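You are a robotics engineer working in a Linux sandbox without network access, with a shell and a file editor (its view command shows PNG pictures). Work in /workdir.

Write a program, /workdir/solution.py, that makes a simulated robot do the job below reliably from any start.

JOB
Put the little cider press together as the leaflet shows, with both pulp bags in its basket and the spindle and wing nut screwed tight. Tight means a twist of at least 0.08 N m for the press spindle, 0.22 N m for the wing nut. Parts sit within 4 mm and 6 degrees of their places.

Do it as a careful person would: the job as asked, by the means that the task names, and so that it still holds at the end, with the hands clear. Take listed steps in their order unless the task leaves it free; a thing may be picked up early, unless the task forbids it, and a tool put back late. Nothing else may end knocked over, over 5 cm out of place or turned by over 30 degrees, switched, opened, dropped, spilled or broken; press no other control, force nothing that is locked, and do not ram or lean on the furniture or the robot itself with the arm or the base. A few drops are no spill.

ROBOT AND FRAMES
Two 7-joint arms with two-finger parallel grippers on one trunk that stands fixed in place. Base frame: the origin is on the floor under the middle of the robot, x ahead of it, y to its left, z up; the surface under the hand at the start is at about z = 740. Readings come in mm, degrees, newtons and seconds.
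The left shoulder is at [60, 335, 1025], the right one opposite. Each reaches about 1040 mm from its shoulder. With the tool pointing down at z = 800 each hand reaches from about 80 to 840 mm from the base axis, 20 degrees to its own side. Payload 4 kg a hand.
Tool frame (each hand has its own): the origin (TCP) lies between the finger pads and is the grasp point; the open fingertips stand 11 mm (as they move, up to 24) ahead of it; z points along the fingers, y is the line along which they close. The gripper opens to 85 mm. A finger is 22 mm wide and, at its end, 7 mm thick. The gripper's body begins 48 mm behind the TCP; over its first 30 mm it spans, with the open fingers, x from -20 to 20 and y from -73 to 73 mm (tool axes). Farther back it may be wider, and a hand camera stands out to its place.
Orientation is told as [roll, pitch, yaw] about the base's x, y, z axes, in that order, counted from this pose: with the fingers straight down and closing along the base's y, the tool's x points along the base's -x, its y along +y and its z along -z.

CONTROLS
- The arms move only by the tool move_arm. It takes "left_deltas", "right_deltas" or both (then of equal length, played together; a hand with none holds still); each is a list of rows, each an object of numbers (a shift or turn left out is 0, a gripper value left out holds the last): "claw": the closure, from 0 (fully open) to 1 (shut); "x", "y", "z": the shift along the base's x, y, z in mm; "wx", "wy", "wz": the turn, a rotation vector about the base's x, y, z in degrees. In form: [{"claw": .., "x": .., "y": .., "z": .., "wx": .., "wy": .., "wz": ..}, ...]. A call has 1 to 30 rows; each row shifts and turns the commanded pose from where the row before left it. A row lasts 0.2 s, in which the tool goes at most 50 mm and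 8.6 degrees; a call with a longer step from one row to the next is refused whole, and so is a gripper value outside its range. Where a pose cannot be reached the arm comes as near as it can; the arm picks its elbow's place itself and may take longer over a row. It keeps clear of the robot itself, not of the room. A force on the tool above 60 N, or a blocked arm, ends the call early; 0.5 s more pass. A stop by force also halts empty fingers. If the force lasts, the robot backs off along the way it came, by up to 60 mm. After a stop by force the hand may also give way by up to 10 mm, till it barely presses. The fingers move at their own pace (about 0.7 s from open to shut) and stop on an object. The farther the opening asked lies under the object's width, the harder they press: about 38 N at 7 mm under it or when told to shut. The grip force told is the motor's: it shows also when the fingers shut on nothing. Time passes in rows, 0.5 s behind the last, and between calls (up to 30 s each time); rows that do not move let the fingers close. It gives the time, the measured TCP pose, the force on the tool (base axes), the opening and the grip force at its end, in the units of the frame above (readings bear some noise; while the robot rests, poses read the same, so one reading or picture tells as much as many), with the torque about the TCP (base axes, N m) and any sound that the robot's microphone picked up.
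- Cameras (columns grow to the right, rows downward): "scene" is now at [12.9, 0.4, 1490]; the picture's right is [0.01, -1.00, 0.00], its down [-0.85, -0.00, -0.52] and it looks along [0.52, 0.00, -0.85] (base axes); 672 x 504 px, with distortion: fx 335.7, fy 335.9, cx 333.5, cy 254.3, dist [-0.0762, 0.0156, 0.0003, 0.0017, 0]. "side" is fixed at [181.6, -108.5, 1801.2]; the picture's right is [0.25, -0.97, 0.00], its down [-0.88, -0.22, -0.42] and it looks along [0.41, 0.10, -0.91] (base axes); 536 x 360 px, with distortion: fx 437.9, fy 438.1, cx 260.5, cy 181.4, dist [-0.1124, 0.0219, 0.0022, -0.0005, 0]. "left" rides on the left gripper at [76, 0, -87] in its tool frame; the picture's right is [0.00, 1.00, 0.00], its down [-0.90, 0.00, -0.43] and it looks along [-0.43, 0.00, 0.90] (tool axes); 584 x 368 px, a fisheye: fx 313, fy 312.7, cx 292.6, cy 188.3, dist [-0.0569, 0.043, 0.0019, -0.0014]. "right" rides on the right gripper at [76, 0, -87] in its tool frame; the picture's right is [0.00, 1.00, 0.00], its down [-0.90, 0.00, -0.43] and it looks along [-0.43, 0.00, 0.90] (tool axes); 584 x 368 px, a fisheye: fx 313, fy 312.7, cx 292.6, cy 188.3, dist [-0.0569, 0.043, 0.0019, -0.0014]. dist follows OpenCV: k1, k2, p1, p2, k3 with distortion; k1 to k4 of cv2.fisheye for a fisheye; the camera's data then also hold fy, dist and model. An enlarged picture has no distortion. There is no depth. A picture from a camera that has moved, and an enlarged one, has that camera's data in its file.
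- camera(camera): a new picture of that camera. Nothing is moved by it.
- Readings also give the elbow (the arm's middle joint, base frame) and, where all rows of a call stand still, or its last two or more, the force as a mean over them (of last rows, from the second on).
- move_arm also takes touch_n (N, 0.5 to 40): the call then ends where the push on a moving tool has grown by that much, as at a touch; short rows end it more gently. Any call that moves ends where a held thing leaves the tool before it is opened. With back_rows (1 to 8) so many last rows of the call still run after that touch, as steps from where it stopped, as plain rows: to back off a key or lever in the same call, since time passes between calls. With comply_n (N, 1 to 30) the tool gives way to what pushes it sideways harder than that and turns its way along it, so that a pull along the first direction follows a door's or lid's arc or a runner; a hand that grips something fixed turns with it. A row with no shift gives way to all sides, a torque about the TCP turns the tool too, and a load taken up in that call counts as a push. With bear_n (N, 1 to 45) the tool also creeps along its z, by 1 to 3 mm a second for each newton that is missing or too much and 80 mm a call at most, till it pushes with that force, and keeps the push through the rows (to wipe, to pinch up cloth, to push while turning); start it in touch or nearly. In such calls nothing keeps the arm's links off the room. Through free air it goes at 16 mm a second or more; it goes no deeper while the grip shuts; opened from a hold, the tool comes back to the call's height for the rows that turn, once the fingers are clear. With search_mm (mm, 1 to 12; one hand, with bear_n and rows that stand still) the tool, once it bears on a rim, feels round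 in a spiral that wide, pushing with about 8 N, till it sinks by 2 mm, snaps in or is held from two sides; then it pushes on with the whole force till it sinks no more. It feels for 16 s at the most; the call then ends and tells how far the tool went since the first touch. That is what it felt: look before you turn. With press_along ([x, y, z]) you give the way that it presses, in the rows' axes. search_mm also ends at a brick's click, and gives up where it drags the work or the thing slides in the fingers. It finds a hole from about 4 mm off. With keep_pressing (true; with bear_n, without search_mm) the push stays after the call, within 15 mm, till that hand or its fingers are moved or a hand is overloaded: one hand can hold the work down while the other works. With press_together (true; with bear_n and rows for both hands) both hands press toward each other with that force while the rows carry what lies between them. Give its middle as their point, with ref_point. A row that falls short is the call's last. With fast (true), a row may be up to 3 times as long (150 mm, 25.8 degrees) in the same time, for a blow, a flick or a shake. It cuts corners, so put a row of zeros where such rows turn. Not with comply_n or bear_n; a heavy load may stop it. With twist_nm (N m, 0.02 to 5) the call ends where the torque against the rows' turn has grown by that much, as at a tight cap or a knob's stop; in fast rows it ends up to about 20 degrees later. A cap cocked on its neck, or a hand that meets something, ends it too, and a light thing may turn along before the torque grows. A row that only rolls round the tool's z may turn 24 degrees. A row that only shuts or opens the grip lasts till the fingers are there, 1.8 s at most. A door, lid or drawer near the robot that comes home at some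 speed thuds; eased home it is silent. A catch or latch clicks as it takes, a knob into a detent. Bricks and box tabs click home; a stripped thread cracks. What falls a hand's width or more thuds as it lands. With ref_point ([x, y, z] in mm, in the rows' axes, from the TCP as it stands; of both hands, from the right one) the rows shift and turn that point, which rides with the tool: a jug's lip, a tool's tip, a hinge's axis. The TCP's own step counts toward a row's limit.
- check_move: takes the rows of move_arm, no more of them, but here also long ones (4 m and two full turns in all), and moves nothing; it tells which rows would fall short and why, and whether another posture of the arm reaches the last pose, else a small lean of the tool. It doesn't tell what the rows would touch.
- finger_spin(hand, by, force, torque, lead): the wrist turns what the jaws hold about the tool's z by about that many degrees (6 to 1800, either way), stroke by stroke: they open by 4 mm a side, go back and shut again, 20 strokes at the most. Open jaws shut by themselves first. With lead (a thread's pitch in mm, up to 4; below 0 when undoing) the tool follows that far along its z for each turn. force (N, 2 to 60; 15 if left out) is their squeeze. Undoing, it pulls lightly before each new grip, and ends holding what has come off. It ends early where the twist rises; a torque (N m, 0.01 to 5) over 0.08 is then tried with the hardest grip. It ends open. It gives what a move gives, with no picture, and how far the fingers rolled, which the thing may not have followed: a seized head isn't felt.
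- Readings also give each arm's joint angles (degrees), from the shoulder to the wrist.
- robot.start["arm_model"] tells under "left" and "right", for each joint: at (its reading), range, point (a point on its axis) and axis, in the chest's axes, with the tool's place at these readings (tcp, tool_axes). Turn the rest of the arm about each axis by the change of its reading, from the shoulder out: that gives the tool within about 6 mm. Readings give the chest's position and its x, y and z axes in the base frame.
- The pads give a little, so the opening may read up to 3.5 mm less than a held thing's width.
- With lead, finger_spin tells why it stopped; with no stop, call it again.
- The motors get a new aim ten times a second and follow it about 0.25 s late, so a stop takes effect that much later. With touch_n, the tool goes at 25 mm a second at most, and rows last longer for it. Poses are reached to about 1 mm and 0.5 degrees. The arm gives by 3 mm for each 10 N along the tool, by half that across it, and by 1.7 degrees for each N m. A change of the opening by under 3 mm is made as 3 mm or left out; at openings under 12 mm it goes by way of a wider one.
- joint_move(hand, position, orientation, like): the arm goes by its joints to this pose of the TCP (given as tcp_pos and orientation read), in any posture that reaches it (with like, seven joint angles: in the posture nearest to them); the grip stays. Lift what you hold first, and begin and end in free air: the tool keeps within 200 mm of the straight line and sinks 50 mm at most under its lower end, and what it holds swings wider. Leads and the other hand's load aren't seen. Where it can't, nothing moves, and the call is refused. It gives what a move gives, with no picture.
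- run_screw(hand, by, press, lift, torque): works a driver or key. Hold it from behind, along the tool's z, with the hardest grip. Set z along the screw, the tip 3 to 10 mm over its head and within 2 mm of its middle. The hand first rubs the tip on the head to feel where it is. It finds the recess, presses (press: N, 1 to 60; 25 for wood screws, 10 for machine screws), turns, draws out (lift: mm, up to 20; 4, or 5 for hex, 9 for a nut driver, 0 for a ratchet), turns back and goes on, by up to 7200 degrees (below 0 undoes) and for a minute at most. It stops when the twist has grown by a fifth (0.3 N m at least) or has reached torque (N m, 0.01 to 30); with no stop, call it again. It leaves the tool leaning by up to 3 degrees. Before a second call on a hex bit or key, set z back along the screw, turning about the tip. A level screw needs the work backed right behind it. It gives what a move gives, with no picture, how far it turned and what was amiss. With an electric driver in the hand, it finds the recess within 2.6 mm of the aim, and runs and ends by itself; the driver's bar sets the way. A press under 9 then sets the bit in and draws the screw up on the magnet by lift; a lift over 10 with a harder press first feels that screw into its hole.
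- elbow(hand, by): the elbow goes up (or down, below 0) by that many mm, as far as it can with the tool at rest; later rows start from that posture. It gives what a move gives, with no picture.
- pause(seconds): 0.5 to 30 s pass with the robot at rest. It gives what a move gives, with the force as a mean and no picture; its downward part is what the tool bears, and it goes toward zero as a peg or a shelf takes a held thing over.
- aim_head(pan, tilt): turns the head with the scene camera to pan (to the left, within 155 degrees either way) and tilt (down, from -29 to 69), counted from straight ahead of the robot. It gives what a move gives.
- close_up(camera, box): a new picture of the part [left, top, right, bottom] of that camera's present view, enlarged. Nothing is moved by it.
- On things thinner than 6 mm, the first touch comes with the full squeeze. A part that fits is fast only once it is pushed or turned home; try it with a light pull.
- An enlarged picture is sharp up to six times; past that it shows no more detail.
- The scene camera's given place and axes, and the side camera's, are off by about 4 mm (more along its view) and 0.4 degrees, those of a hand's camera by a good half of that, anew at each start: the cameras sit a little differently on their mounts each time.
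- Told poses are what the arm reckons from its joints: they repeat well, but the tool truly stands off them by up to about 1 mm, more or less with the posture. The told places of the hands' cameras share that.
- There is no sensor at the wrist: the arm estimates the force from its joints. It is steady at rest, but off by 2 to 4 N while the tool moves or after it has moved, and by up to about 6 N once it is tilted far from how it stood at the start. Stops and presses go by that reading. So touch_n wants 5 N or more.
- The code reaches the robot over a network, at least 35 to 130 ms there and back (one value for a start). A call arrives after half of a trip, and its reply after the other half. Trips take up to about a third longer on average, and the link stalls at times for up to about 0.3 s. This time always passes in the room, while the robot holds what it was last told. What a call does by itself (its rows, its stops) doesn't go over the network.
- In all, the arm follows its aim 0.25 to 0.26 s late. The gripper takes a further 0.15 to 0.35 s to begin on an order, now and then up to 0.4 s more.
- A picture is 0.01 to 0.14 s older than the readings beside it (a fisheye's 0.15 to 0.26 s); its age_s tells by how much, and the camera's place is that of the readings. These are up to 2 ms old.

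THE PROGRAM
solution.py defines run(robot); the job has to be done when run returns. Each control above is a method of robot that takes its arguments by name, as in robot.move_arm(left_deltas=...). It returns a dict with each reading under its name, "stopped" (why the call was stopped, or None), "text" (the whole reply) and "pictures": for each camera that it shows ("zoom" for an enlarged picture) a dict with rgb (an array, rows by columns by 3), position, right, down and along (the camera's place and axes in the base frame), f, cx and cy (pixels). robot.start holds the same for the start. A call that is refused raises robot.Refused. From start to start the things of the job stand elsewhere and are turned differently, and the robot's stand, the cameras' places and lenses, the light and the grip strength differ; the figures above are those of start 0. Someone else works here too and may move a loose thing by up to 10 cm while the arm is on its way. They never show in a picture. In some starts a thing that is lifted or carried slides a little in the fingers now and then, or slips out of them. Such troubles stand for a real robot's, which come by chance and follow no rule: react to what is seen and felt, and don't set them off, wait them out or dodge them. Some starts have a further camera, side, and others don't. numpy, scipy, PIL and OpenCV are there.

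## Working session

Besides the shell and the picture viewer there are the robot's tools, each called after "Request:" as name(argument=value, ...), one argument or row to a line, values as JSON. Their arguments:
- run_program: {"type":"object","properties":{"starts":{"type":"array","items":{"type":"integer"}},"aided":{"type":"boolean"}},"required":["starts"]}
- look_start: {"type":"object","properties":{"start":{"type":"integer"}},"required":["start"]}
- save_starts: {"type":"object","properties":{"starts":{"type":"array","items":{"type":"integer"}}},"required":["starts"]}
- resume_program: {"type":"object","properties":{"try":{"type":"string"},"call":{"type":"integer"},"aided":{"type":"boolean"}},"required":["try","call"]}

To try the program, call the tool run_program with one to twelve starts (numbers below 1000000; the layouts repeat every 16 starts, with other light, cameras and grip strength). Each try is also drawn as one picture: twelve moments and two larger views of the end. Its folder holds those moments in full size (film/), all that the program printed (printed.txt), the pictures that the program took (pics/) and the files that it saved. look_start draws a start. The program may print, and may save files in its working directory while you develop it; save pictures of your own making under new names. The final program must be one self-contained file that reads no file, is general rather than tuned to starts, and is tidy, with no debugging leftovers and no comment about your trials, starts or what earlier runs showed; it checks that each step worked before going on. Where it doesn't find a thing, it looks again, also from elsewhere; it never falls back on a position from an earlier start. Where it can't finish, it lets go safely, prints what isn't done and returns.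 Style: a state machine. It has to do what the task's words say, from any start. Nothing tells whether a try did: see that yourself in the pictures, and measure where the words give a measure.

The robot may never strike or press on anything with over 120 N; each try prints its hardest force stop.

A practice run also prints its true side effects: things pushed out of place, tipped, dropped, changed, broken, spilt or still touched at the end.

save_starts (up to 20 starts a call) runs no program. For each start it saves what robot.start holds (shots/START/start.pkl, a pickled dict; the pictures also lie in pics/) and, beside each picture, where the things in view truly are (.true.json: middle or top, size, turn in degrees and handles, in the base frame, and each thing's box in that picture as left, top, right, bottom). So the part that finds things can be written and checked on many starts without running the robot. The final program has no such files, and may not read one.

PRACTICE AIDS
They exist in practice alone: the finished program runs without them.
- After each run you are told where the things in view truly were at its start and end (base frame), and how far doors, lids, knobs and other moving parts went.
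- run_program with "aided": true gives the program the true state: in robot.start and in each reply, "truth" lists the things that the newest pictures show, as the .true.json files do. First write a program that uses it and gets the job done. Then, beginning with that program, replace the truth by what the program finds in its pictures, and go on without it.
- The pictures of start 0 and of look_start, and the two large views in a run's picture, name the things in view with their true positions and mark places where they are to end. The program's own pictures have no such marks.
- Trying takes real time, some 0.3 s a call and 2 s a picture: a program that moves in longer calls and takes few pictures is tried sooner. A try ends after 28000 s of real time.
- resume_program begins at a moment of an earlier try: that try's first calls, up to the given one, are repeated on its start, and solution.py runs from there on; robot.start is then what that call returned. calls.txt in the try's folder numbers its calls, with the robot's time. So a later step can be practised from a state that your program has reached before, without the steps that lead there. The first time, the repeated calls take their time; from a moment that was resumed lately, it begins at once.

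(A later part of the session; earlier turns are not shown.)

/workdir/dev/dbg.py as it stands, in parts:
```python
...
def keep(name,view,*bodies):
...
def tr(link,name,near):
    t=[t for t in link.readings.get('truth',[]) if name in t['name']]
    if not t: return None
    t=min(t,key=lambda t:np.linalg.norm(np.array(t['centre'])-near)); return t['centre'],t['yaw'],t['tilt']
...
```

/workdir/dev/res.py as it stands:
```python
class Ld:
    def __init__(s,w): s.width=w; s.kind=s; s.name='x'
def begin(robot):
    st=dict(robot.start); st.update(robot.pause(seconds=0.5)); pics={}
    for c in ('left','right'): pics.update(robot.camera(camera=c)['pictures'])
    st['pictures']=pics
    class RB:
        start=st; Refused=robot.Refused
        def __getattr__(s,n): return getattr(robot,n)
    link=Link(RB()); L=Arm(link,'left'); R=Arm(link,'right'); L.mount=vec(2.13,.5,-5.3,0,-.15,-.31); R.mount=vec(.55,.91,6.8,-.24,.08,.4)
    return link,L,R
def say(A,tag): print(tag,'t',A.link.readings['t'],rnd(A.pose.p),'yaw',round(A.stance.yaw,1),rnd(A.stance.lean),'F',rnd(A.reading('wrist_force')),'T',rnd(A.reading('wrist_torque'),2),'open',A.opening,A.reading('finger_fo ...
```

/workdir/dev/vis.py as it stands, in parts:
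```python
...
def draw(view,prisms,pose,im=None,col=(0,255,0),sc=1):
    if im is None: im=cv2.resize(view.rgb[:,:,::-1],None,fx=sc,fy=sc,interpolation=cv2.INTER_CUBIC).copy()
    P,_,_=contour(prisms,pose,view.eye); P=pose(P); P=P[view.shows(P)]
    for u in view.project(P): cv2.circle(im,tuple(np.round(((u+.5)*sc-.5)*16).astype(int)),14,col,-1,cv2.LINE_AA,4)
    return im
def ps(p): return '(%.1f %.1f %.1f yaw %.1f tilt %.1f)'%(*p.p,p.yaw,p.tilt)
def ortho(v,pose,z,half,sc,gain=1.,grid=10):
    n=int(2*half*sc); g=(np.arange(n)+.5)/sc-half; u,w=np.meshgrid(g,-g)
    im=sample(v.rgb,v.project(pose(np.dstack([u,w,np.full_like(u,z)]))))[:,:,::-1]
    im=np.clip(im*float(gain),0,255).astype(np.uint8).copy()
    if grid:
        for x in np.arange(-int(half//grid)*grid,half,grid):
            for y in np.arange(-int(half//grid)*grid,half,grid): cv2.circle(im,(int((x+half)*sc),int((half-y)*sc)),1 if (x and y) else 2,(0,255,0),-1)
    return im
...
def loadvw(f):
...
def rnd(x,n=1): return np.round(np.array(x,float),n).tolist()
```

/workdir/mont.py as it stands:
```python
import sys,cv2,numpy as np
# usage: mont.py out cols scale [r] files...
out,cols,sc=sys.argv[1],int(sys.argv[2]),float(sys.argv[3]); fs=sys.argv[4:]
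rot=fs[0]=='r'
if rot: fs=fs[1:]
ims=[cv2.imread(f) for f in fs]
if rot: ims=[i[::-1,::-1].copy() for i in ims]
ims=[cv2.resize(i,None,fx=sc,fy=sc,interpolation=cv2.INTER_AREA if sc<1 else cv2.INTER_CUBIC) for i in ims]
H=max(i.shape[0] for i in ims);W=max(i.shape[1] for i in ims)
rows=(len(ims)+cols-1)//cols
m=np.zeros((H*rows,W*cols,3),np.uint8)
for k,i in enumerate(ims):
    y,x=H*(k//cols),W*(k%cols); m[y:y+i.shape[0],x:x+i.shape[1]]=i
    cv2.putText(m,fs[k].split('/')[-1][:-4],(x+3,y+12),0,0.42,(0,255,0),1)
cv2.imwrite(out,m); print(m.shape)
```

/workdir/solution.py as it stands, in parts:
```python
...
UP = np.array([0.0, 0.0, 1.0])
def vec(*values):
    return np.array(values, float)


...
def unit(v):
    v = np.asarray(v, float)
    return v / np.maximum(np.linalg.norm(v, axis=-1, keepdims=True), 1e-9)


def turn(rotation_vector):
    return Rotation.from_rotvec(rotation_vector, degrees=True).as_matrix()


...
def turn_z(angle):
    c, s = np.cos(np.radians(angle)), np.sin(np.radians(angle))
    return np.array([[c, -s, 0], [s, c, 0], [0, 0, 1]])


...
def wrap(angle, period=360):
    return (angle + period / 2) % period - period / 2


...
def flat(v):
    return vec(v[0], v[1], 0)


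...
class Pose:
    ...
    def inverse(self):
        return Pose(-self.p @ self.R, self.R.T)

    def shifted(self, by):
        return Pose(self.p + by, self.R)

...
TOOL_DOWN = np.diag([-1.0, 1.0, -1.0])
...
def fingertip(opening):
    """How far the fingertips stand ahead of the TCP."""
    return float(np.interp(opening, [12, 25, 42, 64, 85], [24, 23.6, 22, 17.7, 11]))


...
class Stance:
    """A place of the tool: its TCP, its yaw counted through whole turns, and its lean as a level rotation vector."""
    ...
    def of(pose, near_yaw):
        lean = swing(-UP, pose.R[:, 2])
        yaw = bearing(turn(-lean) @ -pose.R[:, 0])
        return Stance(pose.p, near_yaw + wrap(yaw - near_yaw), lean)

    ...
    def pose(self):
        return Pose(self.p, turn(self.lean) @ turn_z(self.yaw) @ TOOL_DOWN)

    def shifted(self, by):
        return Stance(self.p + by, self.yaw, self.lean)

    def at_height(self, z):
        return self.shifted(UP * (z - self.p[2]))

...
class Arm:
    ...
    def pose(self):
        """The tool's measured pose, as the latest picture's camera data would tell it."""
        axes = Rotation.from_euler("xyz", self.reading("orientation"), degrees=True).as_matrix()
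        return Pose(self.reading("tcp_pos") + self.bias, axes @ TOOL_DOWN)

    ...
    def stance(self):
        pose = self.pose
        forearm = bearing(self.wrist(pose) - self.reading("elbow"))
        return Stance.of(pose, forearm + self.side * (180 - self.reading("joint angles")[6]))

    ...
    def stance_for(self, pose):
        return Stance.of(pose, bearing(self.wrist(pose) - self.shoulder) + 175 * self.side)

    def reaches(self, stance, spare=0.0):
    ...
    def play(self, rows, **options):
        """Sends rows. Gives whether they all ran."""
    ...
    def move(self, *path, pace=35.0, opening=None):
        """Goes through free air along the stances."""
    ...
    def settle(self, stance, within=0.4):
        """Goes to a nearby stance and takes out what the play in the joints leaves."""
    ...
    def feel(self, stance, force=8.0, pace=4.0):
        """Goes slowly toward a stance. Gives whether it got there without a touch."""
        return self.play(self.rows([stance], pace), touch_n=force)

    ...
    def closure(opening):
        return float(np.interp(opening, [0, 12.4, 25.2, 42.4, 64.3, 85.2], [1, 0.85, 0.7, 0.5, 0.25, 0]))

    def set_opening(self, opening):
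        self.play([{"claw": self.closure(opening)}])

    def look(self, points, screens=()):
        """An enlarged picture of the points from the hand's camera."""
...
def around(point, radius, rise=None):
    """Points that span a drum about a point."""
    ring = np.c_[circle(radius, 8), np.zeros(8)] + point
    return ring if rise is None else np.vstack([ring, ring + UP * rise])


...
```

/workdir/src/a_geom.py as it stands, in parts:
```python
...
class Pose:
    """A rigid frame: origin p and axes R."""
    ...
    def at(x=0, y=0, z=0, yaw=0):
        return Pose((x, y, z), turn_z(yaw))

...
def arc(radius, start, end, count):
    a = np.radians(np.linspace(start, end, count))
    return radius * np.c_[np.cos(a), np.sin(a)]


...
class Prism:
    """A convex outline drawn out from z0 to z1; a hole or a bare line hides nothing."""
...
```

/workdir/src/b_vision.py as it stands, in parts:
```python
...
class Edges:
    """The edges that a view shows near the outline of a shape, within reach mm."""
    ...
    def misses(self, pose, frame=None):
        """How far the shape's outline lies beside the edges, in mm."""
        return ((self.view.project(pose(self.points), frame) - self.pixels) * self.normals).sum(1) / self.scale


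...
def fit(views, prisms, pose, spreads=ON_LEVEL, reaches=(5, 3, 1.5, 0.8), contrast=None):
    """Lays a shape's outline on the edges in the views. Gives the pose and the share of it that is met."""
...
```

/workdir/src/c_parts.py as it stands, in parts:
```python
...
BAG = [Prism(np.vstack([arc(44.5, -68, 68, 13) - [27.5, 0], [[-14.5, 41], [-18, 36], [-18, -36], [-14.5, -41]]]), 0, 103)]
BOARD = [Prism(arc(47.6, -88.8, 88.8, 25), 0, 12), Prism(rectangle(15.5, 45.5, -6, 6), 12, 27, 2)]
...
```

View /tmp/m.png

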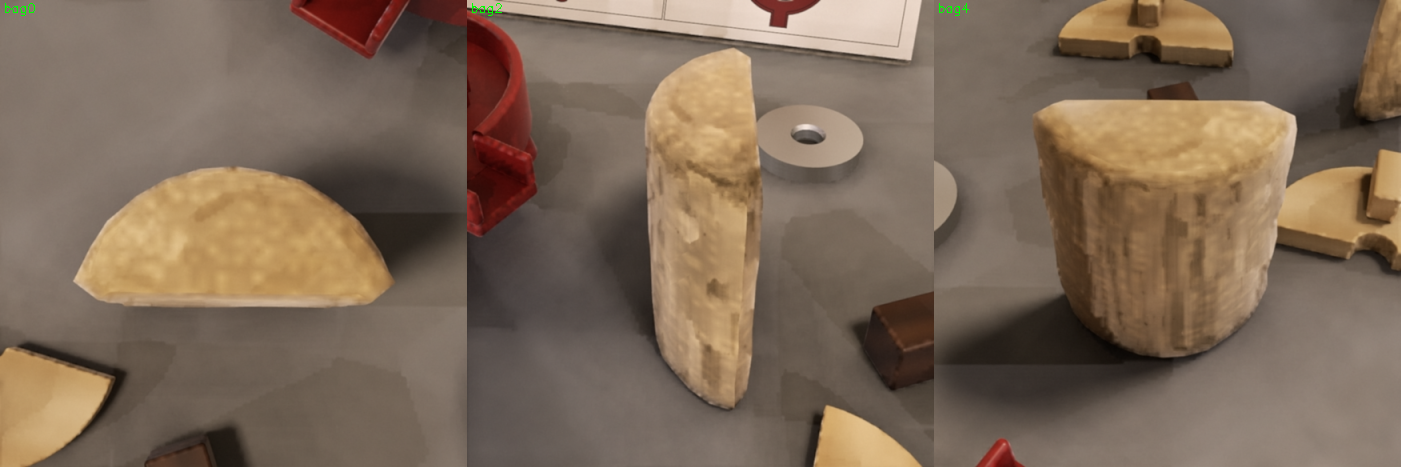

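```bash
cd /workdir && cat > /tmp/t.py <<'EOF'
exec(open('/workdir/dev/vis.py').read())
vs=[loadvw('/workdir/runs/011_start8/bag%d.vw'%n)[0] for n in (0,2,4)]
def model(R,cx,x0,x1,H,c,k):
    a=np.degrees(np.arccos((x1-cx)/R))
    o=np.vstack([arc(R,-a,a,15)+[cx,0],[[x0,R*np.sin(np.radians(a))-5],[x0,-R*np.sin(np.radians(a))+5]]])
    return [Prism(o,c,H-c,3),Prism(o*k,0,H,3)]
for yaw in (17,197):
    p,q=fit(vs,BAG,Pose.at(547,-92,740,yaw),(5,5,0,0,0,5)); print(ps(p),q)
p0=max([fit(vs,BAG,Pose.at(547,-92,740,yaw),(5,5,0,0,0,5)) for yaw in (17,197)],key=lambda x:x[1])[0]
ims=[ortho(vs[0],p0,102,50,6), np.pad(draw(vs[1],BAG,p0),((0,16),(0,0),(0,0))),np.pad(draw(vs[2],BAG,p0),((0,16),(0,0),(0,0)))]
ims[1]=ims[1][::-1,::-1];ims[2]=ims[2][::-1,::-1]
cv2.imwrite('/tmp/m.png',np.hstack(ims))
EOF
python /tmp/t.py
```

```text
(548.4 -93.1 740.0 yaw 17.9 tilt 0.0) 0.1945208326908648
(549.6 -94.7 740.0 yaw -160.7 tilt 0.0) 0.18420676907716968
```

View /tmp/m.png

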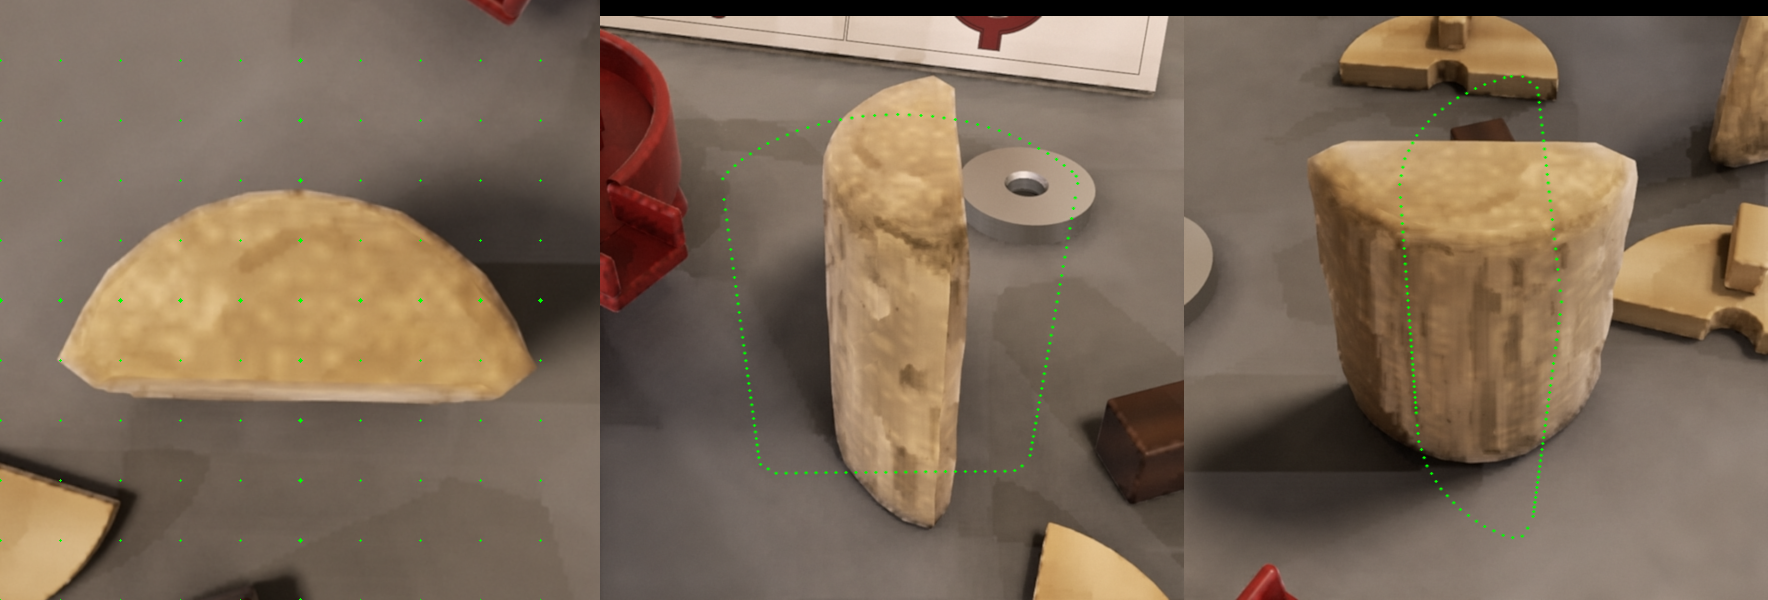

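```bash
cd /workdir && cat > /tmp/t.py <<'EOF'
exec(open('/workdir/dev/vis.py').read())
from scipy.optimize import minimize
vs=[loadvw('/workdir/runs/011_start8/bag%d.vw'%n)[0] for n in (0,2,4)]
O=np.vstack([arc(45.6,-70,70,13)-[27.6,0],[[-18,35],[-18,-35]]])
def model(R,ang,w,k,c,k2,c2):
    O=np.vstack([arc(R,-ang,ang,13)-[R-18,0],[[-18,w],[-18,-w]]])
    return [Prism(O*k,c,104-c,3),Prism(O*k2,0,104,3),Prism(O,c2,104-c2,3)]
def cost(x):
    m=model(*x[:7]); p=Pose.at(547+x[7],-92+x[8],740,107+x[9]); t=0;n=0
    for v in vs:
        e=Edges(v,m,p,2.5); t+=(np.log1p((e.misses(p)/.5)**2)*e.weights).sum(); n+=e.weights.sum()
    return t/n
x0=np.array([44,74,36,.97,5,.88,35,0,0,0.])
r=minimize(cost,x0,method='Powell',options=dict(maxfev=1200,direc=np.diag([1,2,1,.02,2,.02,5,1,1,1]))); print(r.fun,rnd(r.x,2))
x=r.x; m=model(*x[:7]); p0=Pose.at(547+x[7],-92+x[8],740,107+x[9]); print(rnd(m[2].outline))
ims=[draw(v,m,p0)[::-1,::-1] for v in vs]
cv2.imwrite('/tmp/m.png',np.hstack(ims))
EOF
python /tmp/t.py
```

```text
0.6504795470465335 [43.88, 74.0, 30.36, 0.98, 5.76, 0.88, 88.51, 0.0, 0.0, 0.0]
[[-13.8, -42.2], [-5.1, -38.6], [2.7, -33.3], [9.2, -26.4], [14.0, -18.3], [17.0, -9.4], [18.0, 0.0], [17.0, 9.4], [14.0, 18.3], [9.2, 26.4], [2.7, 33.3], [-5.1, 38.6], [-13.8, 42.2], [-18.0, 30.4], [-18.0, -30.4]]
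```

View /tmp/m.png

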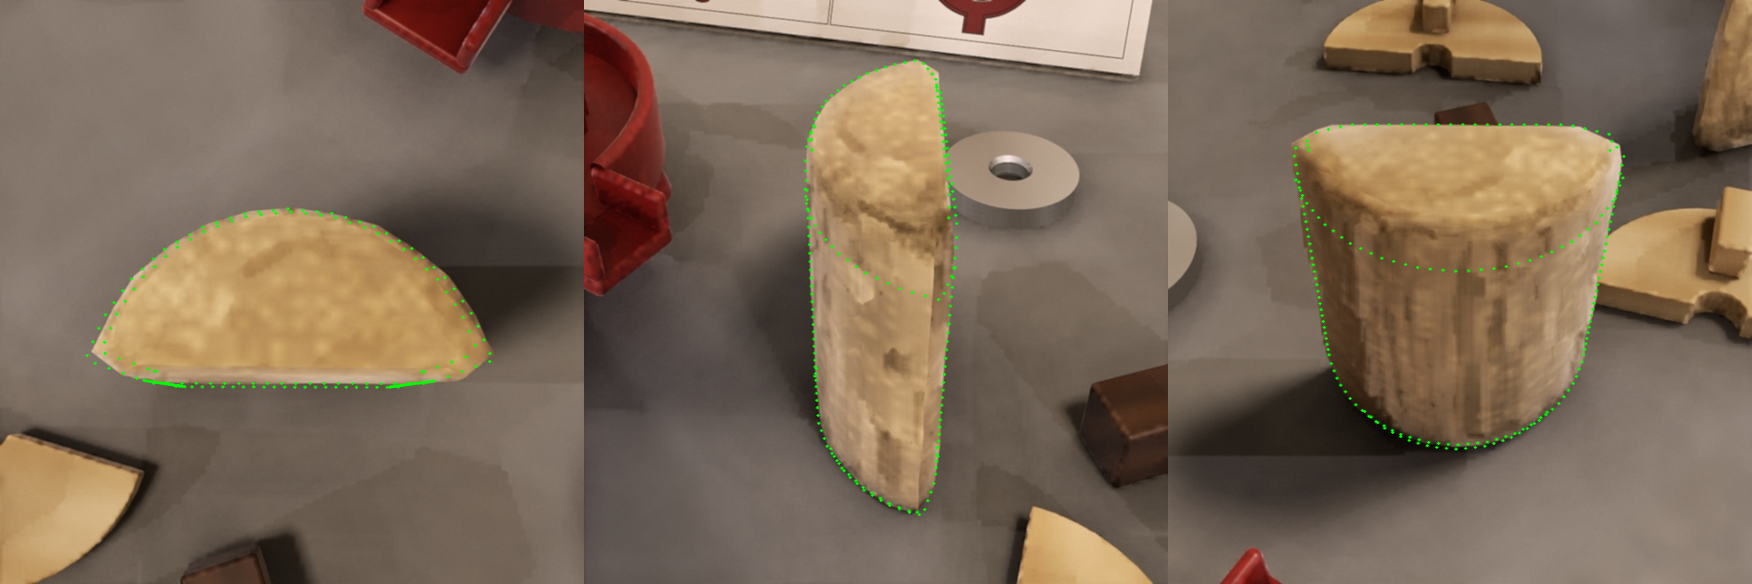

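```bash
cd /workdir && cat > /tmp/t.py <<'EOF'
exec(open('/workdir/dev/vis.py').read())
from scipy.optimize import minimize
vs=[loadvw('/workdir/runs/011_start8/bag%d.vw'%n)[0] for n in (0,2,4)]
def model(R,ang,w,x1,x0,z0,z1):
    O=np.vstack([arc(R,-ang,ang,13)-[R-x1,0],[[x0,w],[x0,-w]]])
    return [Prism(O,z0,z1,3)]
def cost(x):
    m=model(*x[:7]); p=Pose.at(547+x[7],-92+x[8],740,107+x[9]); t=0;n=0
    for v in vs:
        e=Edges(v,m,p,2.5); t+=(np.log1p((e.misses(p)/.5)**2)*e.weights).sum(); n+=e.weights.sum()
    return t/n+.002*(x[7]**2+x[8]**2)
x0=np.array([44,68,35,17.5,-17.5,2,101,0,0,0.])
r=minimize(cost,x0,method='Nelder-Mead',options=dict(maxfev=1500,initial_simplex=np.vstack([x0,x0+np.diag([1,2,1,.5,.5,1,1,.5,.5,.5])]))); print(r.fun,rnd(r.x,2))
x=r.x; m=model(*x[:7]); p0=Pose.at(547+x[7],-92+x[8],740,107+x[9]); print(rnd(m[0].outline))
print([fit([v],m,p0)[1] for v in vs])
EOF
python /tmp/t.py
```

```text
0.4799306004016179 [43.55, 69.57, 34.52, 17.05, -16.96, 5.04, 101.71, 0.49, 0.24, -0.28]
[[-11.3, -40.8], [-3.4, -36.9], [3.5, -31.5], [9.3, -24.8], [13.5, -17.2], [16.2, -8.8], [17.1, 0.0], [16.2, 8.8], [13.5, 17.2], [9.3, 24.8], [3.5, 31.5], [-3.4, 36.9], [-11.3, 40.8], [-17.0, 34.5], [-17.0, -34.5]]
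[np.float64(0.9427162334186755), np.float64(0.8888888888888888), np.float64(0.8065316310811325)]
```

```bash
cd /workdir && python - <<'EOF'
import re
s=open('src/c_parts.py').read()
s=re.sub(r"BAG = .*","BAG = [Prism(np.vstack([arc(43.6, -69.6, 69.6, 13) - [26.5, 0], [[-17, 34.5], [-17, -34.5]]]), 4, 101.7)]",s)
open('src/c_parts.py','w').write(s)
EOF
cat > dev/gen.py <<'EOF'
def grasp(x,y,tipz,yaw,width,lean=0):
    R=turn_z(yaw)@turn([0,lean,0])@TOOL_DOWN
    return Pose(vec(x,y,tipz+11*abs(np.sin(np.radians(lean))))-R[:,2]*fingertip(width),R)
def put(link,A,name,shape,pose,grasps,seat,width,wide,hover,drop=0,look=(60,30),release=None,top=900):
    for g in grasps:
        a,b=A.stance_for(pose*g),A.stance_for(seat*g)
        if A.reaches(a) and A.reaches(a.shifted(UP*70)) and A.reaches(b.shifted(UP*(top-seat.p[2])),-6): break
    else: print('no grasp',name); return
    print(name,A.name,'yaws',a.yaw,b.yaw,rnd(a.lean),rnd(b.lean))
    def high(s):
        s=s.at_height(1050)
        while not A.reaches(s) and s.p[2]>900: s=s.shifted(10*unit(flat(A.shoulder-s.p)))
        return s
    A.move(high(A.stance),high(a),a.shifted(UP*60),opening=wide)
    v=A.look(around(pose.p,*look)); pose,q=fit([v],shape,pose,(10,10,0,0,0,10)); keep(name+'0',v,(shape,pose)); print('  found',ps(pose),round(q,2))
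    a=A.stance_for(pose*g); A.move(a.shifted(UP*30)); A.settle(a.shifted(UP*25)); A.feel(a); A.set_opening(0); say(A,'  shut'); hold=A.pose.inverse()*pose
    A.move(a.shifted(UP*20),pace=10)
    v=A.look(around((A.pose*hold).p,*look)); h,q=fit([v],shape,v.tool*hold,(2,2,1,2,2,3)); keep(name+'1',v,(shape,h)); print('  held',ps(h),round(q,2),ps(v.tool*hold),tr(link,name[:3],h.p)); hold=v.tool.inverse()*h
    b=A.stance_for(seat*hold.inverse())
    A.move(high(a),high(b),b.shifted(UP*(top-seat.p[2])))
    A.move(b.shifted(UP*hover),pace=10) if hover<top-seat.p[2] else None
    v=A.look(around((A.pose*hold).p,*look)); h,q=fit([v],shape,v.tool*hold,(1,1,1,1,1,1),reaches=(2,1,.6)); keep(name+'2',v,(shape,h)); print('  held',ps(h),round(q,2),ps(v.tool*hold),tr(link,name[:3],h.p)); hold=v.tool.inverse()*h
    b=A.stance_for(seat*hold.inverse()); A.settle(b.shifted(UP*hover))
    A.feel(b.shifted(UP*drop),6,4); say(A,'  down'); print('  at',ps(A.pose*hold),tr(link,name[:3],h.p))
    v=A.look(around((A.pose*hold).p,*look)); keep(name+'3',v,(shape,v.tool*hold))
    if release is False: return hold
    A.set_opening(release or width+8); say(A,'  open'); A.feel(A.stance.shifted(UP*15),15); A.move(A.goal.shifted(UP*45),pace=15)
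    v=A.look(around(seat.p,*look)); keep(name+'4',v,(shape,seat)); print('  seat',ps(seat),tr(link,name[:3],seat.p))
    A.move(high(A.goal))
def park(A): A.move(Stance([320,450*A.side,1060],60*A.side))
EOF
cat > dev/e9.py <<'EOF'
def run(robot):
    link,L,R=begin(robot)
    pan=Pose.at(589.1,104.3,740,-15.6)
    gs=[grasp(-1,y,104-14,yaw,34,lean) for lean in (0,8,-8,16,-16) for y in (23,-23) for yaw in (90,-90)]
    put(link,L,'bagA',BAG,Pose.at(547,-92,740,107),gs,pan*Pose.at(26.8,0,36),34,55,126,32,(50,104),release=41)
    park(L)
    put(link,R,'bagB',BAG,Pose.at(463,-268,740,-55),gs,pan*Pose.at(-26.8,0,36,180),34,55,126,32,(50,104),release=41)
    gs=[grasp(31,0,13.5,yaw,12,lean) for lean in (0,8,-8,16,-16) for yaw in (0,180)]
    put(link,R,'boardA',BOARD,Pose.at(609,-274,740,-80)*Pose.at(-24),gs,pan*Pose.at(0,0,140,180),12,30,22,-2,(55,30),top=950)
    park(R)
    put(link,L,'boardB',BOARD,Pose.at(471,-170,740,-90)*Pose.at(-24),gs,pan*Pose.at(0,0,140,0),12,30,22,-2,(55,30),top=950)
EOF
cat src/[a-d]_*.py dev/dbg.py dev/res.py dev/gen.py dev/e9.py > solution.py
```

```text
(no output)
```

Request:
resume_program(
  try="011_start8",
  call=284,
  aided=true,
)

```text
start 8: the program ran to its end; ended at 749 s after 103 calls; force stops 0; side effects: none; picture: runs/012_start8/film.png
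truly, at the start (base frame, mm): cider press pan middle [585.0, 92.0, 767.0], turned -16.0 degrees; oak stave middle [465.0, 435.0, 805.0], turned -90.0 degrees; oak stave middle [465.0, 385.0, 805.0], turned -90.0 degrees; oak stave middle [465.0, 335.0, 805.0], turned -90.0 degrees; oak stave middle [465.0, 285.0, 805.0], turned -90.0 degrees; oak stave middle [520.0, 435.0, 805.0], turned -90.0 degrees; oak stave middle [520.0, 385.0, 805.0], turned -90.0 degrees; oak stave middle [520.0, 335.0, 805.0], turned -90.0 degrees; oak stave middle [520.0, 285.0, 805.0], turned -90.0 degrees; basket hoop middle [712.0, 432.0, 749.0], turned -67.0 degrees; pulp bag middle [547.0, -92.0, 792.0], turned 107.0 degrees; half round board middle [609.0, -274.0, 753.0], turned -80.0 degrees; pressing block middle [564.0, -185.0, 752.0], turned -55.0 degrees; pulp bag middle [463.0, -268.0, 792.0], turned -55.0 degrees; half round board middle [471.0, -170.0, 753.0], turned -90.0 degrees; pressing block middle [450.0, -392.0, 752.0], turned -169.0 degrees
truly, at the end (base frame, mm): cider press pan middle [585.0, 92.0, 767.0], turned -16.0 degrees; oak stave middle [545.0, 138.0, 835.0], turned -129.0 degrees; oak stave middle [533.0, 97.0, 835.0], turned 97.0 degrees; oak stave middle [582.0, 158.0, 835.0], turned -173.0 degrees; oak stave middle [554.0, 60.0, 835.0], turned -38.0 degrees; oak stave middle [622.0, 147.0, 835.0], turned -38.0 degrees; oak stave middle [595.0, 49.0, 835.0], turned -173.0 degrees; oak stave middle [643.0, 110.0, 835.0], turned 97.0 degrees; oak stave middle [631.0, 70.0, 835.0], turned -128.0 degrees; basket hoop middle [588.0, 103.0, 888.0], turned -64.0 degrees; pulp bag middle [614.0, 103.0, 828.0], turned -7.0 degrees; half round board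 middle [563.0, 111.0, 893.0], turned 164.0 degrees; pressing block middle [564.0, -185.0, 752.0], turned -55.0 degrees; pulp bag middle [561.0, 107.0, 828.0], turned 174.0 degrees; half round board middle [611.0, 98.0, 893.0], turned -16.0 degrees; pressing block middle [450.0, -392.0, 752.0], turned -169.0 degrees
, 1.1] T [-0.23, -0.34, -0.12] open 33.1 43.5 None []
  at (562.7 111.2 808.3 yaw 164.3 tilt 0.2) ([562.0, 108.0, 860.0], 165.0, 0)
  open t 672.8 [558.5, 88.1, 921.5] yaw -104.7 [0.2, 0.3, -0.0] F [-0.6, 1.9, 2.7] T [-0.26, -0.09, -0.22] open 41.5 0.1 None []
  seat (563.3 111.5 776.0 yaw 164.4 tilt 0.0) ([561.0, 107.0, 828.0], 175.0, 0)
boardA right yaws -79.99999999999997 -195.59999999999997 [0.0, -0.0, 0.0] [0.0, -0.0, 0.0]
  found (605.7 -248.3 740.0 yaw -80.7 tilt 0.0) 0.88
  shut t 690.0 [609.9, -279.4, 777.2] yaw -80.9 [-0.2, -0.2, 0.0] F [-1.0, 1.8, 1.7] T [-0.38, -0.12, -0.13] open 12.0 44.5 None []
  held (605.5 -247.1 760.9 yaw -81.4 tilt 0.6) 0.92 (606.2 -247.9 759.5 yaw -80.8 tilt 0.3) ([609.0, -273.0, 773.0], -81.0, 0)
  held (588.4 104.1 902.3 yaw 163.9 tilt 0.7) 0.85 (588.2 104.2 902.0 yaw 164.0 tilt 0.1) ([564.0, 110.0, 914.0], 165.0, 1)
  down t 705.0 [558.1, 113.1, 917.3] yaw -194.9 [0.0, 0.1, -0.0] F [-1.1, -0.5, 4.7] T [-0.04, -0.11, -0.1] open 12.0 44.9 None []
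  at (589.6 104.6 881.8 yaw 164.5 tilt 0.2) ([565.0, 110.0, 894.0], 165.0, 0)
  open t 706.7 [558.1, 112.8, 917.3] yaw -194.9 [0.0, 0.1, -0.0] F [-0.5, 0.3, 0.6] T [-0.02, -0.16, -0.12] open 20.8 0.2 None []
  seat (589.1 104.3 880.0 yaw 164.4 tilt 0.0) ([565.0, 110.0, 893.0], 165.0, 0)
boardB left yaws 90.0 164.4 [0.0, -0.0, 0.0] [0.0, -0.0, 0.0]
  found (471.1 -144.7 740.0 yaw -89.3 tilt 0.0) 0.92
  shut t 730.5 [471.4, -176.1, 777.4] yaw 90.6 [0.1, 0.0, -0.0] F [0.9, -0.1, 1.3] T [0.2, 0.1, 0.06] open 12.0 44.7 None []
  held (470.8 -144.9 761.2 yaw -89.6 tilt 0.2) 0.74 (471.2 -143.8 760.0 yaw -89.4 tilt 0.1) ([470.0, -169.0, 774.0], -90.0, 0)
  held (590.0 104.0 902.4 yaw -15.6 tilt 1.4) 0.95 (589.6 104.3 902.5 yaw -15.7 tilt 0.1) ([612.0, 98.0, 915.0], -16.0, 0)
  down t 743.4 [619.2, 96.5, 917.4] yaw 164.5 [0.9, 1.5, -0.0] F [1.7, -0.3, 3.5] T [0.2, 0.18, 0.22] open 12.0 45.0 stopped in row 6 (left hand): the force on the tool changed by as much as was asked; the commanded pose now lies on the row's line, as far along as the tool got ["stopped in row 6 (left hand): the force on the tool changed by as much as was asked; the commanded pose now lies on the row's line, as far along as the tool got"]
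  at (589.4 104.5 882.0 yaw -15.5 tilt 0.2) ([611.0, 98.0, 894.0], -16.0, 1)
  open t 744.6 [618.7, 96.8, 917.1] yaw 164.5 [0.9, 1.5, -0.0] F [1.3, 0.0, 2.7] T [0.21, 0.23, 0.22] open 20.8 0.0 None []
  seat (589.1 104.3 880.0 yaw -15.6 tilt 0.0) ([611.0, 98.0, 893.0], -16.0, 0)
```

```bash
cd /workdir && head -20 runs/012_start8/printed.txt | cut -c1-260; python mont.py /tmp/m.png 4 0.65 r runs/012_start8/{bagA1,bagA2,bagA3,bagA4,bagB2,bagB3,bagB4,boardB2}.png
```

```text
bagA left yaws 197.0 74.4 [0.0, -0.0, 0.0] [0.0, -0.0, 0.0]
  found (548.8 -91.4 740.0 yaw 106.9 tilt 0.0) 0.9
  shut t 609.5 [527.8, -99.0, 852.9] yaw 196.8 [0.1, -0.1, 0.0] F [0.5, -0.4, 4.5] T [0.06, 0.06, 0.13] open 33.1 44.4 None []
  held (548.4 -91.9 758.7 yaw 107.3 tilt 0.1) 0.92 (548.6 -91.2 759.9 yaw 106.9 tilt 0.2) ([547.0, -92.0, 812.0], 107.0, 0)
  held (615.0 96.5 899.4 yaw -16.7 tilt 0.3) 0.93 (615.4 97.7 899.2 yaw -15.3 tilt 0.2) ([615.0, 97.0, 952.0], -16.0, 0)
  down t 625.8 [620.6, 119.3, 922.5] yaw 75.5 [-0.2, -0.1, 0.0] F [0.4, -0.6, 0.7] T [0.18, 0.16, 0.2] open 33.1 44.8 None []
  at (615.5 96.4 808.6 yaw -15.3 tilt 0.1) ([615.0, 98.0, 861.0], -15.0, 0)
  open t 626.9 [620.1, 119.5, 922.2] yaw 75.5 [-0.2, -0.1, 0.0] F [0.5, -0.2, 0.9] T [0.11, 0.23, 0.01] open 41.2 0.0 None []
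  seat (614.9 97.1 776.0 yaw -15.6 tilt 0.0) ([614.0, 103.0, 828.0], -7.0, 0)
bagB right yaws -325.0 -105.60000000000002 [0.0, -0.0, 0.0] [0.0, -0.0, 0.0]
  found (461.6 -267.3 740.0 yaw -55.6 tilt 0.0) 0.87
  shut t 652.3 [480.2, -253.2, 852.4] yaw -325.8 [0.0, -0.0, 0.0] F [0.0, 0.3, 1.8] T [-0.16, -0.11, -0.09] open 33.1 43.4 None []
  held (460.9 -266.8 759.5 yaw -56.2 tilt 0.8) 0.89 (461.2 -267.3 759.6 yaw -55.7 tilt 0.2) ([462.0, -268.0, 812.0], -55.0, 0)
  held (564.7 111.4 899.4 yaw 163.9 tilt 0.3) 0.89 (564.9 110.8 899.4 yaw 164.1 tilt 0.4) ([564.0, 108.0, 951.0], 165.0, 0)
  down t 671.6 [557.9, 87.8, 920.8] yaw -105.2 [0.1, 0.3, -0.0] F [-2.1, 2.0, 1.1] T [-0.23, -0.34, -0.12] open 33.1 43.5 None []
  at (562.7 111.2 808.3 yaw 164.3 tilt 0.2) ([562.0, 108.0, 860.0], 165.0, 0)
  open t 672.8 [558.5, 88.1, 921.5] yaw -104.7 [0.2, 0.3, -0.0] F [-0.6, 1.9, 2.7] T [-0.26, -0.09, -0.22] open 41.5 0.1 None []
  seat (563.3 111.5 776.0 yaw 164.4 tilt 0.0) ([561.0, 107.0, 828.0], 175.0, 0)
boardA right yaws -79.99999999999997 -195.59999999999997 [0.0, -0.0, 0.0] [0.0, -0.0, 0.0]
  found (605.7 -248.3 740.0 yaw -80.7 tilt 0.0) 0.88
(760, 1520, 3)
```

View /tmp/m.png

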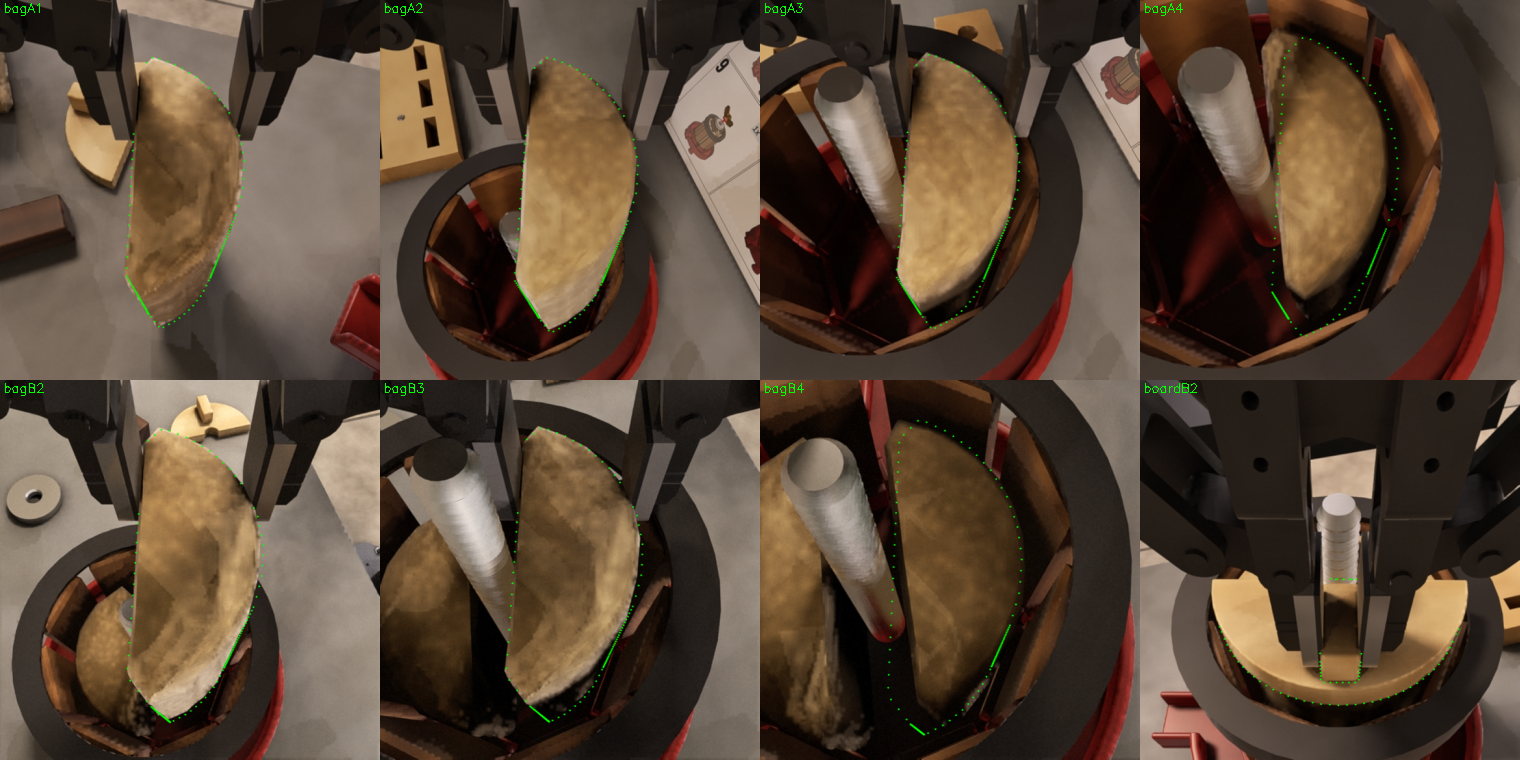

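```bash
cd /workdir && awk '$2>620 && $2<630' runs/012_start8/calls.txt; awk '$2>668 && $2<675' runs/012_start8/calls.txt; tail -2 runs/012_start8/calls.txt; cat > dev/e10.py <<'EOF'
def run(robot):
    link,L,R=begin(robot)
    pan=Pose.at(589.1,104.3,740,-15.6)
    def where(tag):
        v=L.look(around(pan(vec(27,0,140)),50)); t=tr(link,'bag',pan.p); print(tag,t,rnd(pan.inverse()(t[0])),wrap(t[1]+15.6,180)); keep(tag,v)
    where('before')
    L.set_opening(70); say(L,'open'); where('after')
EOF
cat src/[a-d]_*.py dev/dbg.py dev/res.py dev/gen.py dev/e10.py > solution.py
```

```text
303 620.4 s move_arm
304 625.8 s move_arm
305 625.9 s close_up
306 626.9 s move_arm
307 628.3 s move_arm
308 629.6 s move_arm
309 629.7 s close_up
331 671.6 s move_arm
332 671.6 s close_up
333 672.8 s move_arm
334 674.2 s move_arm
386 747.5 s close_up
387 748.9 s move_arm
```

Request:
resume_program(
  try="012_start8",
  call=304,
  aided=true,
)

```text
start 8: the program ran to its end; ended at 629 s after 6 calls; force stops 0; side effects: none; picture: runs/013_start8/film.png
truly, at the start (base frame, mm): cider press pan middle [585.0, 92.0, 767.0], turned -16.0 degrees; oak stave middle [465.0, 435.0, 805.0], turned -90.0 degrees; oak stave middle [465.0, 385.0, 805.0], turned -90.0 degrees; oak stave middle [465.0, 335.0, 805.0], turned -90.0 degrees; oak stave middle [465.0, 285.0, 805.0], turned -90.0 degrees; oak stave middle [520.0, 435.0, 805.0], turned -90.0 degrees; oak stave middle [520.0, 385.0, 805.0], turned -90.0 degrees; oak stave middle [520.0, 335.0, 805.0], turned -90.0 degrees; oak stave middle [520.0, 285.0, 805.0], turned -90.0 degrees; basket hoop middle [712.0, 432.0, 749.0], turned -67.0 degrees; pulp bag middle [547.0, -92.0, 792.0], turned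 107.0 degrees; half round board middle [609.0, -274.0, 753.0], turned -80.0 degrees; pressing block middle [564.0, -185.0, 752.0], turned -55.0 degrees; pulp bag middle [463.0, -268.0, 792.0], turned -55.0 degrees; half round board middle [471.0, -170.0, 753.0], turned -90.0 degrees; pressing block middle [450.0, -392.0, 752.0], turned -169.0 degrees
truly, at the end (base frame, mm): cider press pan middle [585.0, 92.0, 767.0], turned -16.0 degrees; oak stave middle [545.0, 138.0, 835.0], turned -128.0 degrees; oak stave middle [534.0, 97.0, 835.0], turned 97.0 degrees; oak stave middle [582.0, 158.0, 835.0], turned -173.0 degrees; oak stave middle [554.0, 61.0, 835.0], turned -38.0 degrees; oak stave middle [622.0, 148.0, 835.0], turned -38.0 degrees; oak stave middle [595.0, 49.0, 835.0], turned -173.0 degrees; oak stave middle [643.0, 110.0, 835.0], turned 97.0 degrees; oak stave middle [631.0, 70.0, 835.0], turned -128.0 degrees; basket hoop middle [588.0, 104.0, 887.0], turned -64.0 degrees; pulp bag middle [613.0, 101.0, 828.0], turned -5.0 degrees; half round board middle [609.0, -274.0, 753.0], turned -80.0 degrees; pressing block middle [564.0, -185.0, 752.0], turned -55.0 degrees; pulp bag middle [463.0, -268.0, 792.0], turned -55.0 degrees; half round board middle [471.0, -170.0, 753.0], turned -90.0 degrees; pressing block middle [450.0, -392.0, 752.0], turned -169.0 degrees
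before ([615.0, 97.0, 861.0], -15.0, 0) [26.9, -0.1, 121.0] 0.5999999999999943
open t 628.5 [619.9, 119.3, 922.5] yaw 75.5 [-0.2, -0.1, 0.0] F [1.0, -0.3, 1.2] T [0.11, 0.18, -0.02] open 69.1 0.0 None []
after ([613.0, 101.0, 828.0], -5.0, 0) [23.9, 3.2, 88.0] 10.599999999999994
```

```bash
cd /workdir && cat > dev/e10.py <<'EOF'
def run(robot):
    link,L,R=begin(robot)
    pan=Pose.at(589.1,104.3,740,-15.6)
    def where(tag):
        v=L.look(around(pan(vec(27,0,140)),50)); t=tr(link,'bag',pan.p); print(tag,t,rnd(pan.inverse()(t[0])),wrap(t[1]+15.6,180)); keep(tag,v)
    where('before')
    # slow creep: open in small steps and watch
    for o in (29,30,31,32,33,34,35,36,37,38,40):
        L.play([{'claw':L.closure(o)}]); say(L,'o%d'%o); where('o%d'%o)
        if tr(link,'bag',pan.p)[0][2]<840: break
EOF
cat src/[a-d]_*.py dev/dbg.py dev/res.py dev/gen.py dev/e10.py > solution.py
```

```text
(no output)
```

Request:
resume_program(
  try="012_start8",
  call=304,
  aided=true,
)

```text
start 8: the program ran to its end; ended at 634 s after 14 calls; force stops 0; side effects: none; picture: runs/014_start8/film.png
truly, at the start (base frame, mm): cider press pan middle [585.0, 92.0, 767.0], turned -16.0 degrees; oak stave middle [465.0, 435.0, 805.0], turned -90.0 degrees; oak stave middle [465.0, 385.0, 805.0], turned -90.0 degrees; oak stave middle [465.0, 335.0, 805.0], turned -90.0 degrees; oak stave middle [465.0, 285.0, 805.0], turned -90.0 degrees; oak stave middle [520.0, 435.0, 805.0], turned -90.0 degrees; oak stave middle [520.0, 385.0, 805.0], turned -90.0 degrees; oak stave middle [520.0, 335.0, 805.0], turned -90.0 degrees; oak stave middle [520.0, 285.0, 805.0], turned -90.0 degrees; basket hoop middle [712.0, 432.0, 749.0], turned -67.0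 degrees; pulp bag middle [547.0, -92.0, 792.0], turned 107.0 degrees; half round board middle [609.0, -274.0, 753.0], turned -80.0 degrees; pressing block middle [564.0, -185.0, 752.0], turned -55.0 degrees; pulp bag middle [463.0, -268.0, 792.0], turned -55.0 degrees; half round board middle [471.0, -170.0, 753.0], turned -90.0 degrees; pressing block middle [450.0, -392.0, 752.0], turned -169.0 degrees
truly, at the end (base frame, mm): cider press pan middle [585.0, 92.0, 767.0], turned -16.0 degrees; oak stave middle [545.0, 138.0, 835.0], turned -128.0 degrees; oak stave middle [534.0, 97.0, 835.0], turned 97.0 degrees; oak stave middle [582.0, 158.0, 835.0], turned -173.0 degrees; oak stave middle [554.0, 61.0, 835.0], turned -38.0 degrees; oak stave middle [622.0, 147.0, 835.0], turned -38.0 degrees; oak stave middle [595.0, 49.0, 835.0], turned -173.0 degrees; oak stave middle [643.0, 110.0, 835.0], turned 97.0 degrees; oak stave middle [631.0, 70.0, 835.0], turned -128.0 degrees; basket hoop middle [588.0, 104.0, 887.0], turned -64.0 degrees; pulp bag middle [613.0, 100.0, 828.0], turned -7.0 degrees; half round board middle [609.0, -274.0, 753.0], turned -80.0 degrees; pressing block middle [564.0, -185.0, 752.0], turned -55.0 degrees; pulp bag middle [463.0, -268.0, 792.0], turned -55.0 degrees; half round board middle [471.0, -170.0, 753.0], turned -90.0 degrees; pressing block middle [450.0, -392.0, 752.0], turned -169.0 degrees
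before ([615.0, 97.0, 861.0], -15.0, 0) [26.9, -0.1, 121.0] 0.5999999999999943
o29 t 628.4 [620.7, 119.5, 921.7] yaw 75.5 [-0.1, -0.2, 0.0] F [0.2, -0.5, 0.5] T [0.21, 0.09, 0.15] open 33.1 19.0 None []
o29 ([615.0, 98.0, 861.0], -15.0, 0) [26.6, 0.9, 121.0] 0.5999999999999943
o30 t 629.8 [620.1, 119.4, 922.0] yaw 75.5 [-0.1, -0.2, 0.0] F [0.0, -0.4, -1.4] T [0.05, -0.03, 0.27] open 33.1 13.9 None []
o30 ([615.0, 98.0, 861.0], -15.0, 0) [26.6, 0.9, 121.0] 0.5999999999999943
o31 t 631.1 [619.9, 119.3, 922.1] yaw 75.5 [0.0, -0.2, 0.0] F [0.0, -0.1, -1.5] T [0.03, -0.03, 0.23] open 33.1 9.1 None []
o31 ([615.0, 98.0, 861.0], -15.0, 0) [26.6, 0.9, 121.0] 0.5999999999999943
o32 t 632.5 [619.9, 119.3, 921.3] yaw 75.5 [0.1, -0.2, 0.0] F [-0.5, 0.5, -1.5] T [-0.03, -0.14, 0.23] open 33.1 4.8 None []
o32 ([615.0, 98.0, 860.0], -15.0, 1) [26.6, 0.9, 120.0] 0.5999999999999943
o33 t 633.9 [620.6, 119.4, 922.0] yaw 75.5 [0.1, -0.3, 0.0] F [0.5, 0.5, -0.1] T [-0.07, -0.04, -0.01] open 41.5 1.2 None []
o33 ([613.0, 100.0, 828.0], -7.0, 0) [24.2, 2.3, 88.0] 8.599999999999994
```

```bash
cd /workdir && cat > dev/e10.py <<'EOF'
def run(robot):
    link,L,R=begin(robot)
    pan=Pose.at(589.1,104.3,740,-15.6)
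    def where(tag):
        v=L.look(around(pan(vec(27,0,140)),50)); t=tr(link,'bag',pan.p); print(tag,t,rnd(pan.inverse()(t[0])),wrap(t[1]+15.6,180)); keep(tag,v)
    where('before')
    s=Stance.of(pan*Pose.at(yaw=-9)*pan.inverse()*L.pose,L.stance.yaw); L.settle(s); where('turned')
    L.set_opening(42); say(L,'open'); where('after')
EOF
cat src/[a-d]_*.py dev/dbg.py dev/res.py dev/gen.py dev/e10.py > solution.py
```

```text
(no output)
```

Request:
resume_program(
  try="012_start8",
  call=304,
  aided=true,
)

```text
start 8: the program ran to its end; ended at 632 s after 10 calls; force stops 0; side effects: none; picture: runs/015_start8/film.png
truly, at the start (base frame, mm): cider press pan middle [585.0, 92.0, 767.0], turned -16.0 degrees; oak stave middle [465.0, 435.0, 805.0], turned -90.0 degrees; oak stave middle [465.0, 385.0, 805.0], turned -90.0 degrees; oak stave middle [465.0, 335.0, 805.0], turned -90.0 degrees; oak stave middle [465.0, 285.0, 805.0], turned -90.0 degrees; oak stave middle [520.0, 435.0, 805.0], turned -90.0 degrees; oak stave middle [520.0, 385.0, 805.0], turned -90.0 degrees; oak stave middle [520.0, 335.0, 805.0], turned -90.0 degrees; oak stave middle [520.0, 285.0, 805.0], turned -90.0 degrees; basket hoop middle [712.0, 432.0, 749.0], turned -67.0 degrees; pulp bag middle [547.0, -92.0, 792.0], turned 107.0 degrees; half round board middle [609.0, -274.0, 753.0], turned -80.0 degrees; pressing block middle [564.0, -185.0, 752.0], turned -55.0 degrees; pulp bag middle [463.0, -268.0, 792.0], turned -55.0 degrees; half round board middle [471.0, -170.0, 753.0], turned -90.0 degrees; pressing block middle [450.0, -392.0, 752.0], turned -169.0 degrees
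truly, at the end (base frame, mm): cider press pan middle [585.0, 92.0, 767.0], turned -16.0 degrees; oak stave middle [545.0, 138.0, 835.0], turned -128.0 degrees; oak stave middle [534.0, 97.0, 835.0], turned 97.0 degrees; oak stave middle [582.0, 158.0, 835.0], turned -173.0 degrees; oak stave middle [554.0, 61.0, 835.0], turned -38.0 degrees; oak stave middle [622.0, 147.0, 835.0], turned -38.0 degrees; oak stave middle [595.0, 49.0, 835.0], turned -173.0 degrees; oak stave middle [643.0, 110.0, 835.0], turned 97.0 degrees; oak stave middle [631.0, 70.0, 835.0], turned -128.0 degrees; basket hoop middle [588.0, 104.0, 887.0], turned -64.0 degrees; pulp bag middle [611.0, 92.0, 828.0], turned -20.0 degrees; half round board middle [609.0, -274.0, 753.0], turned -80.0 degrees; pressing block middle [564.0, -185.0, 752.0], turned -55.0 degrees; pulp bag middle [463.0, -268.0, 792.0], turned -55.0 degrees; half round board middle [471.0, -170.0, 753.0], turned -90.0 degrees; pressing block middle [450.0, -392.0, 752.0], turned -169.0 degrees
before ([615.0, 97.0, 861.0], -15.0, 0) [26.9, -0.1, 121.0] 0.5999999999999943
turned ([614.0, 93.0, 862.0], -24.0, 0) [27.0, -4.2, 122.0] -8.400000000000006
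open t 631.5 [622.0, 114.5, 923.0] yaw 66.5 [-0.5, -0.3, 0.0] F [-0.1, 0.2, -0.1] T [-0.08, -0.03, -0.05] open 42.4 0.1 None []
after ([611.0, 92.0, 828.0], -20.0, 0) [24.4, -6.0, 88.0] -4.400000000000006
```

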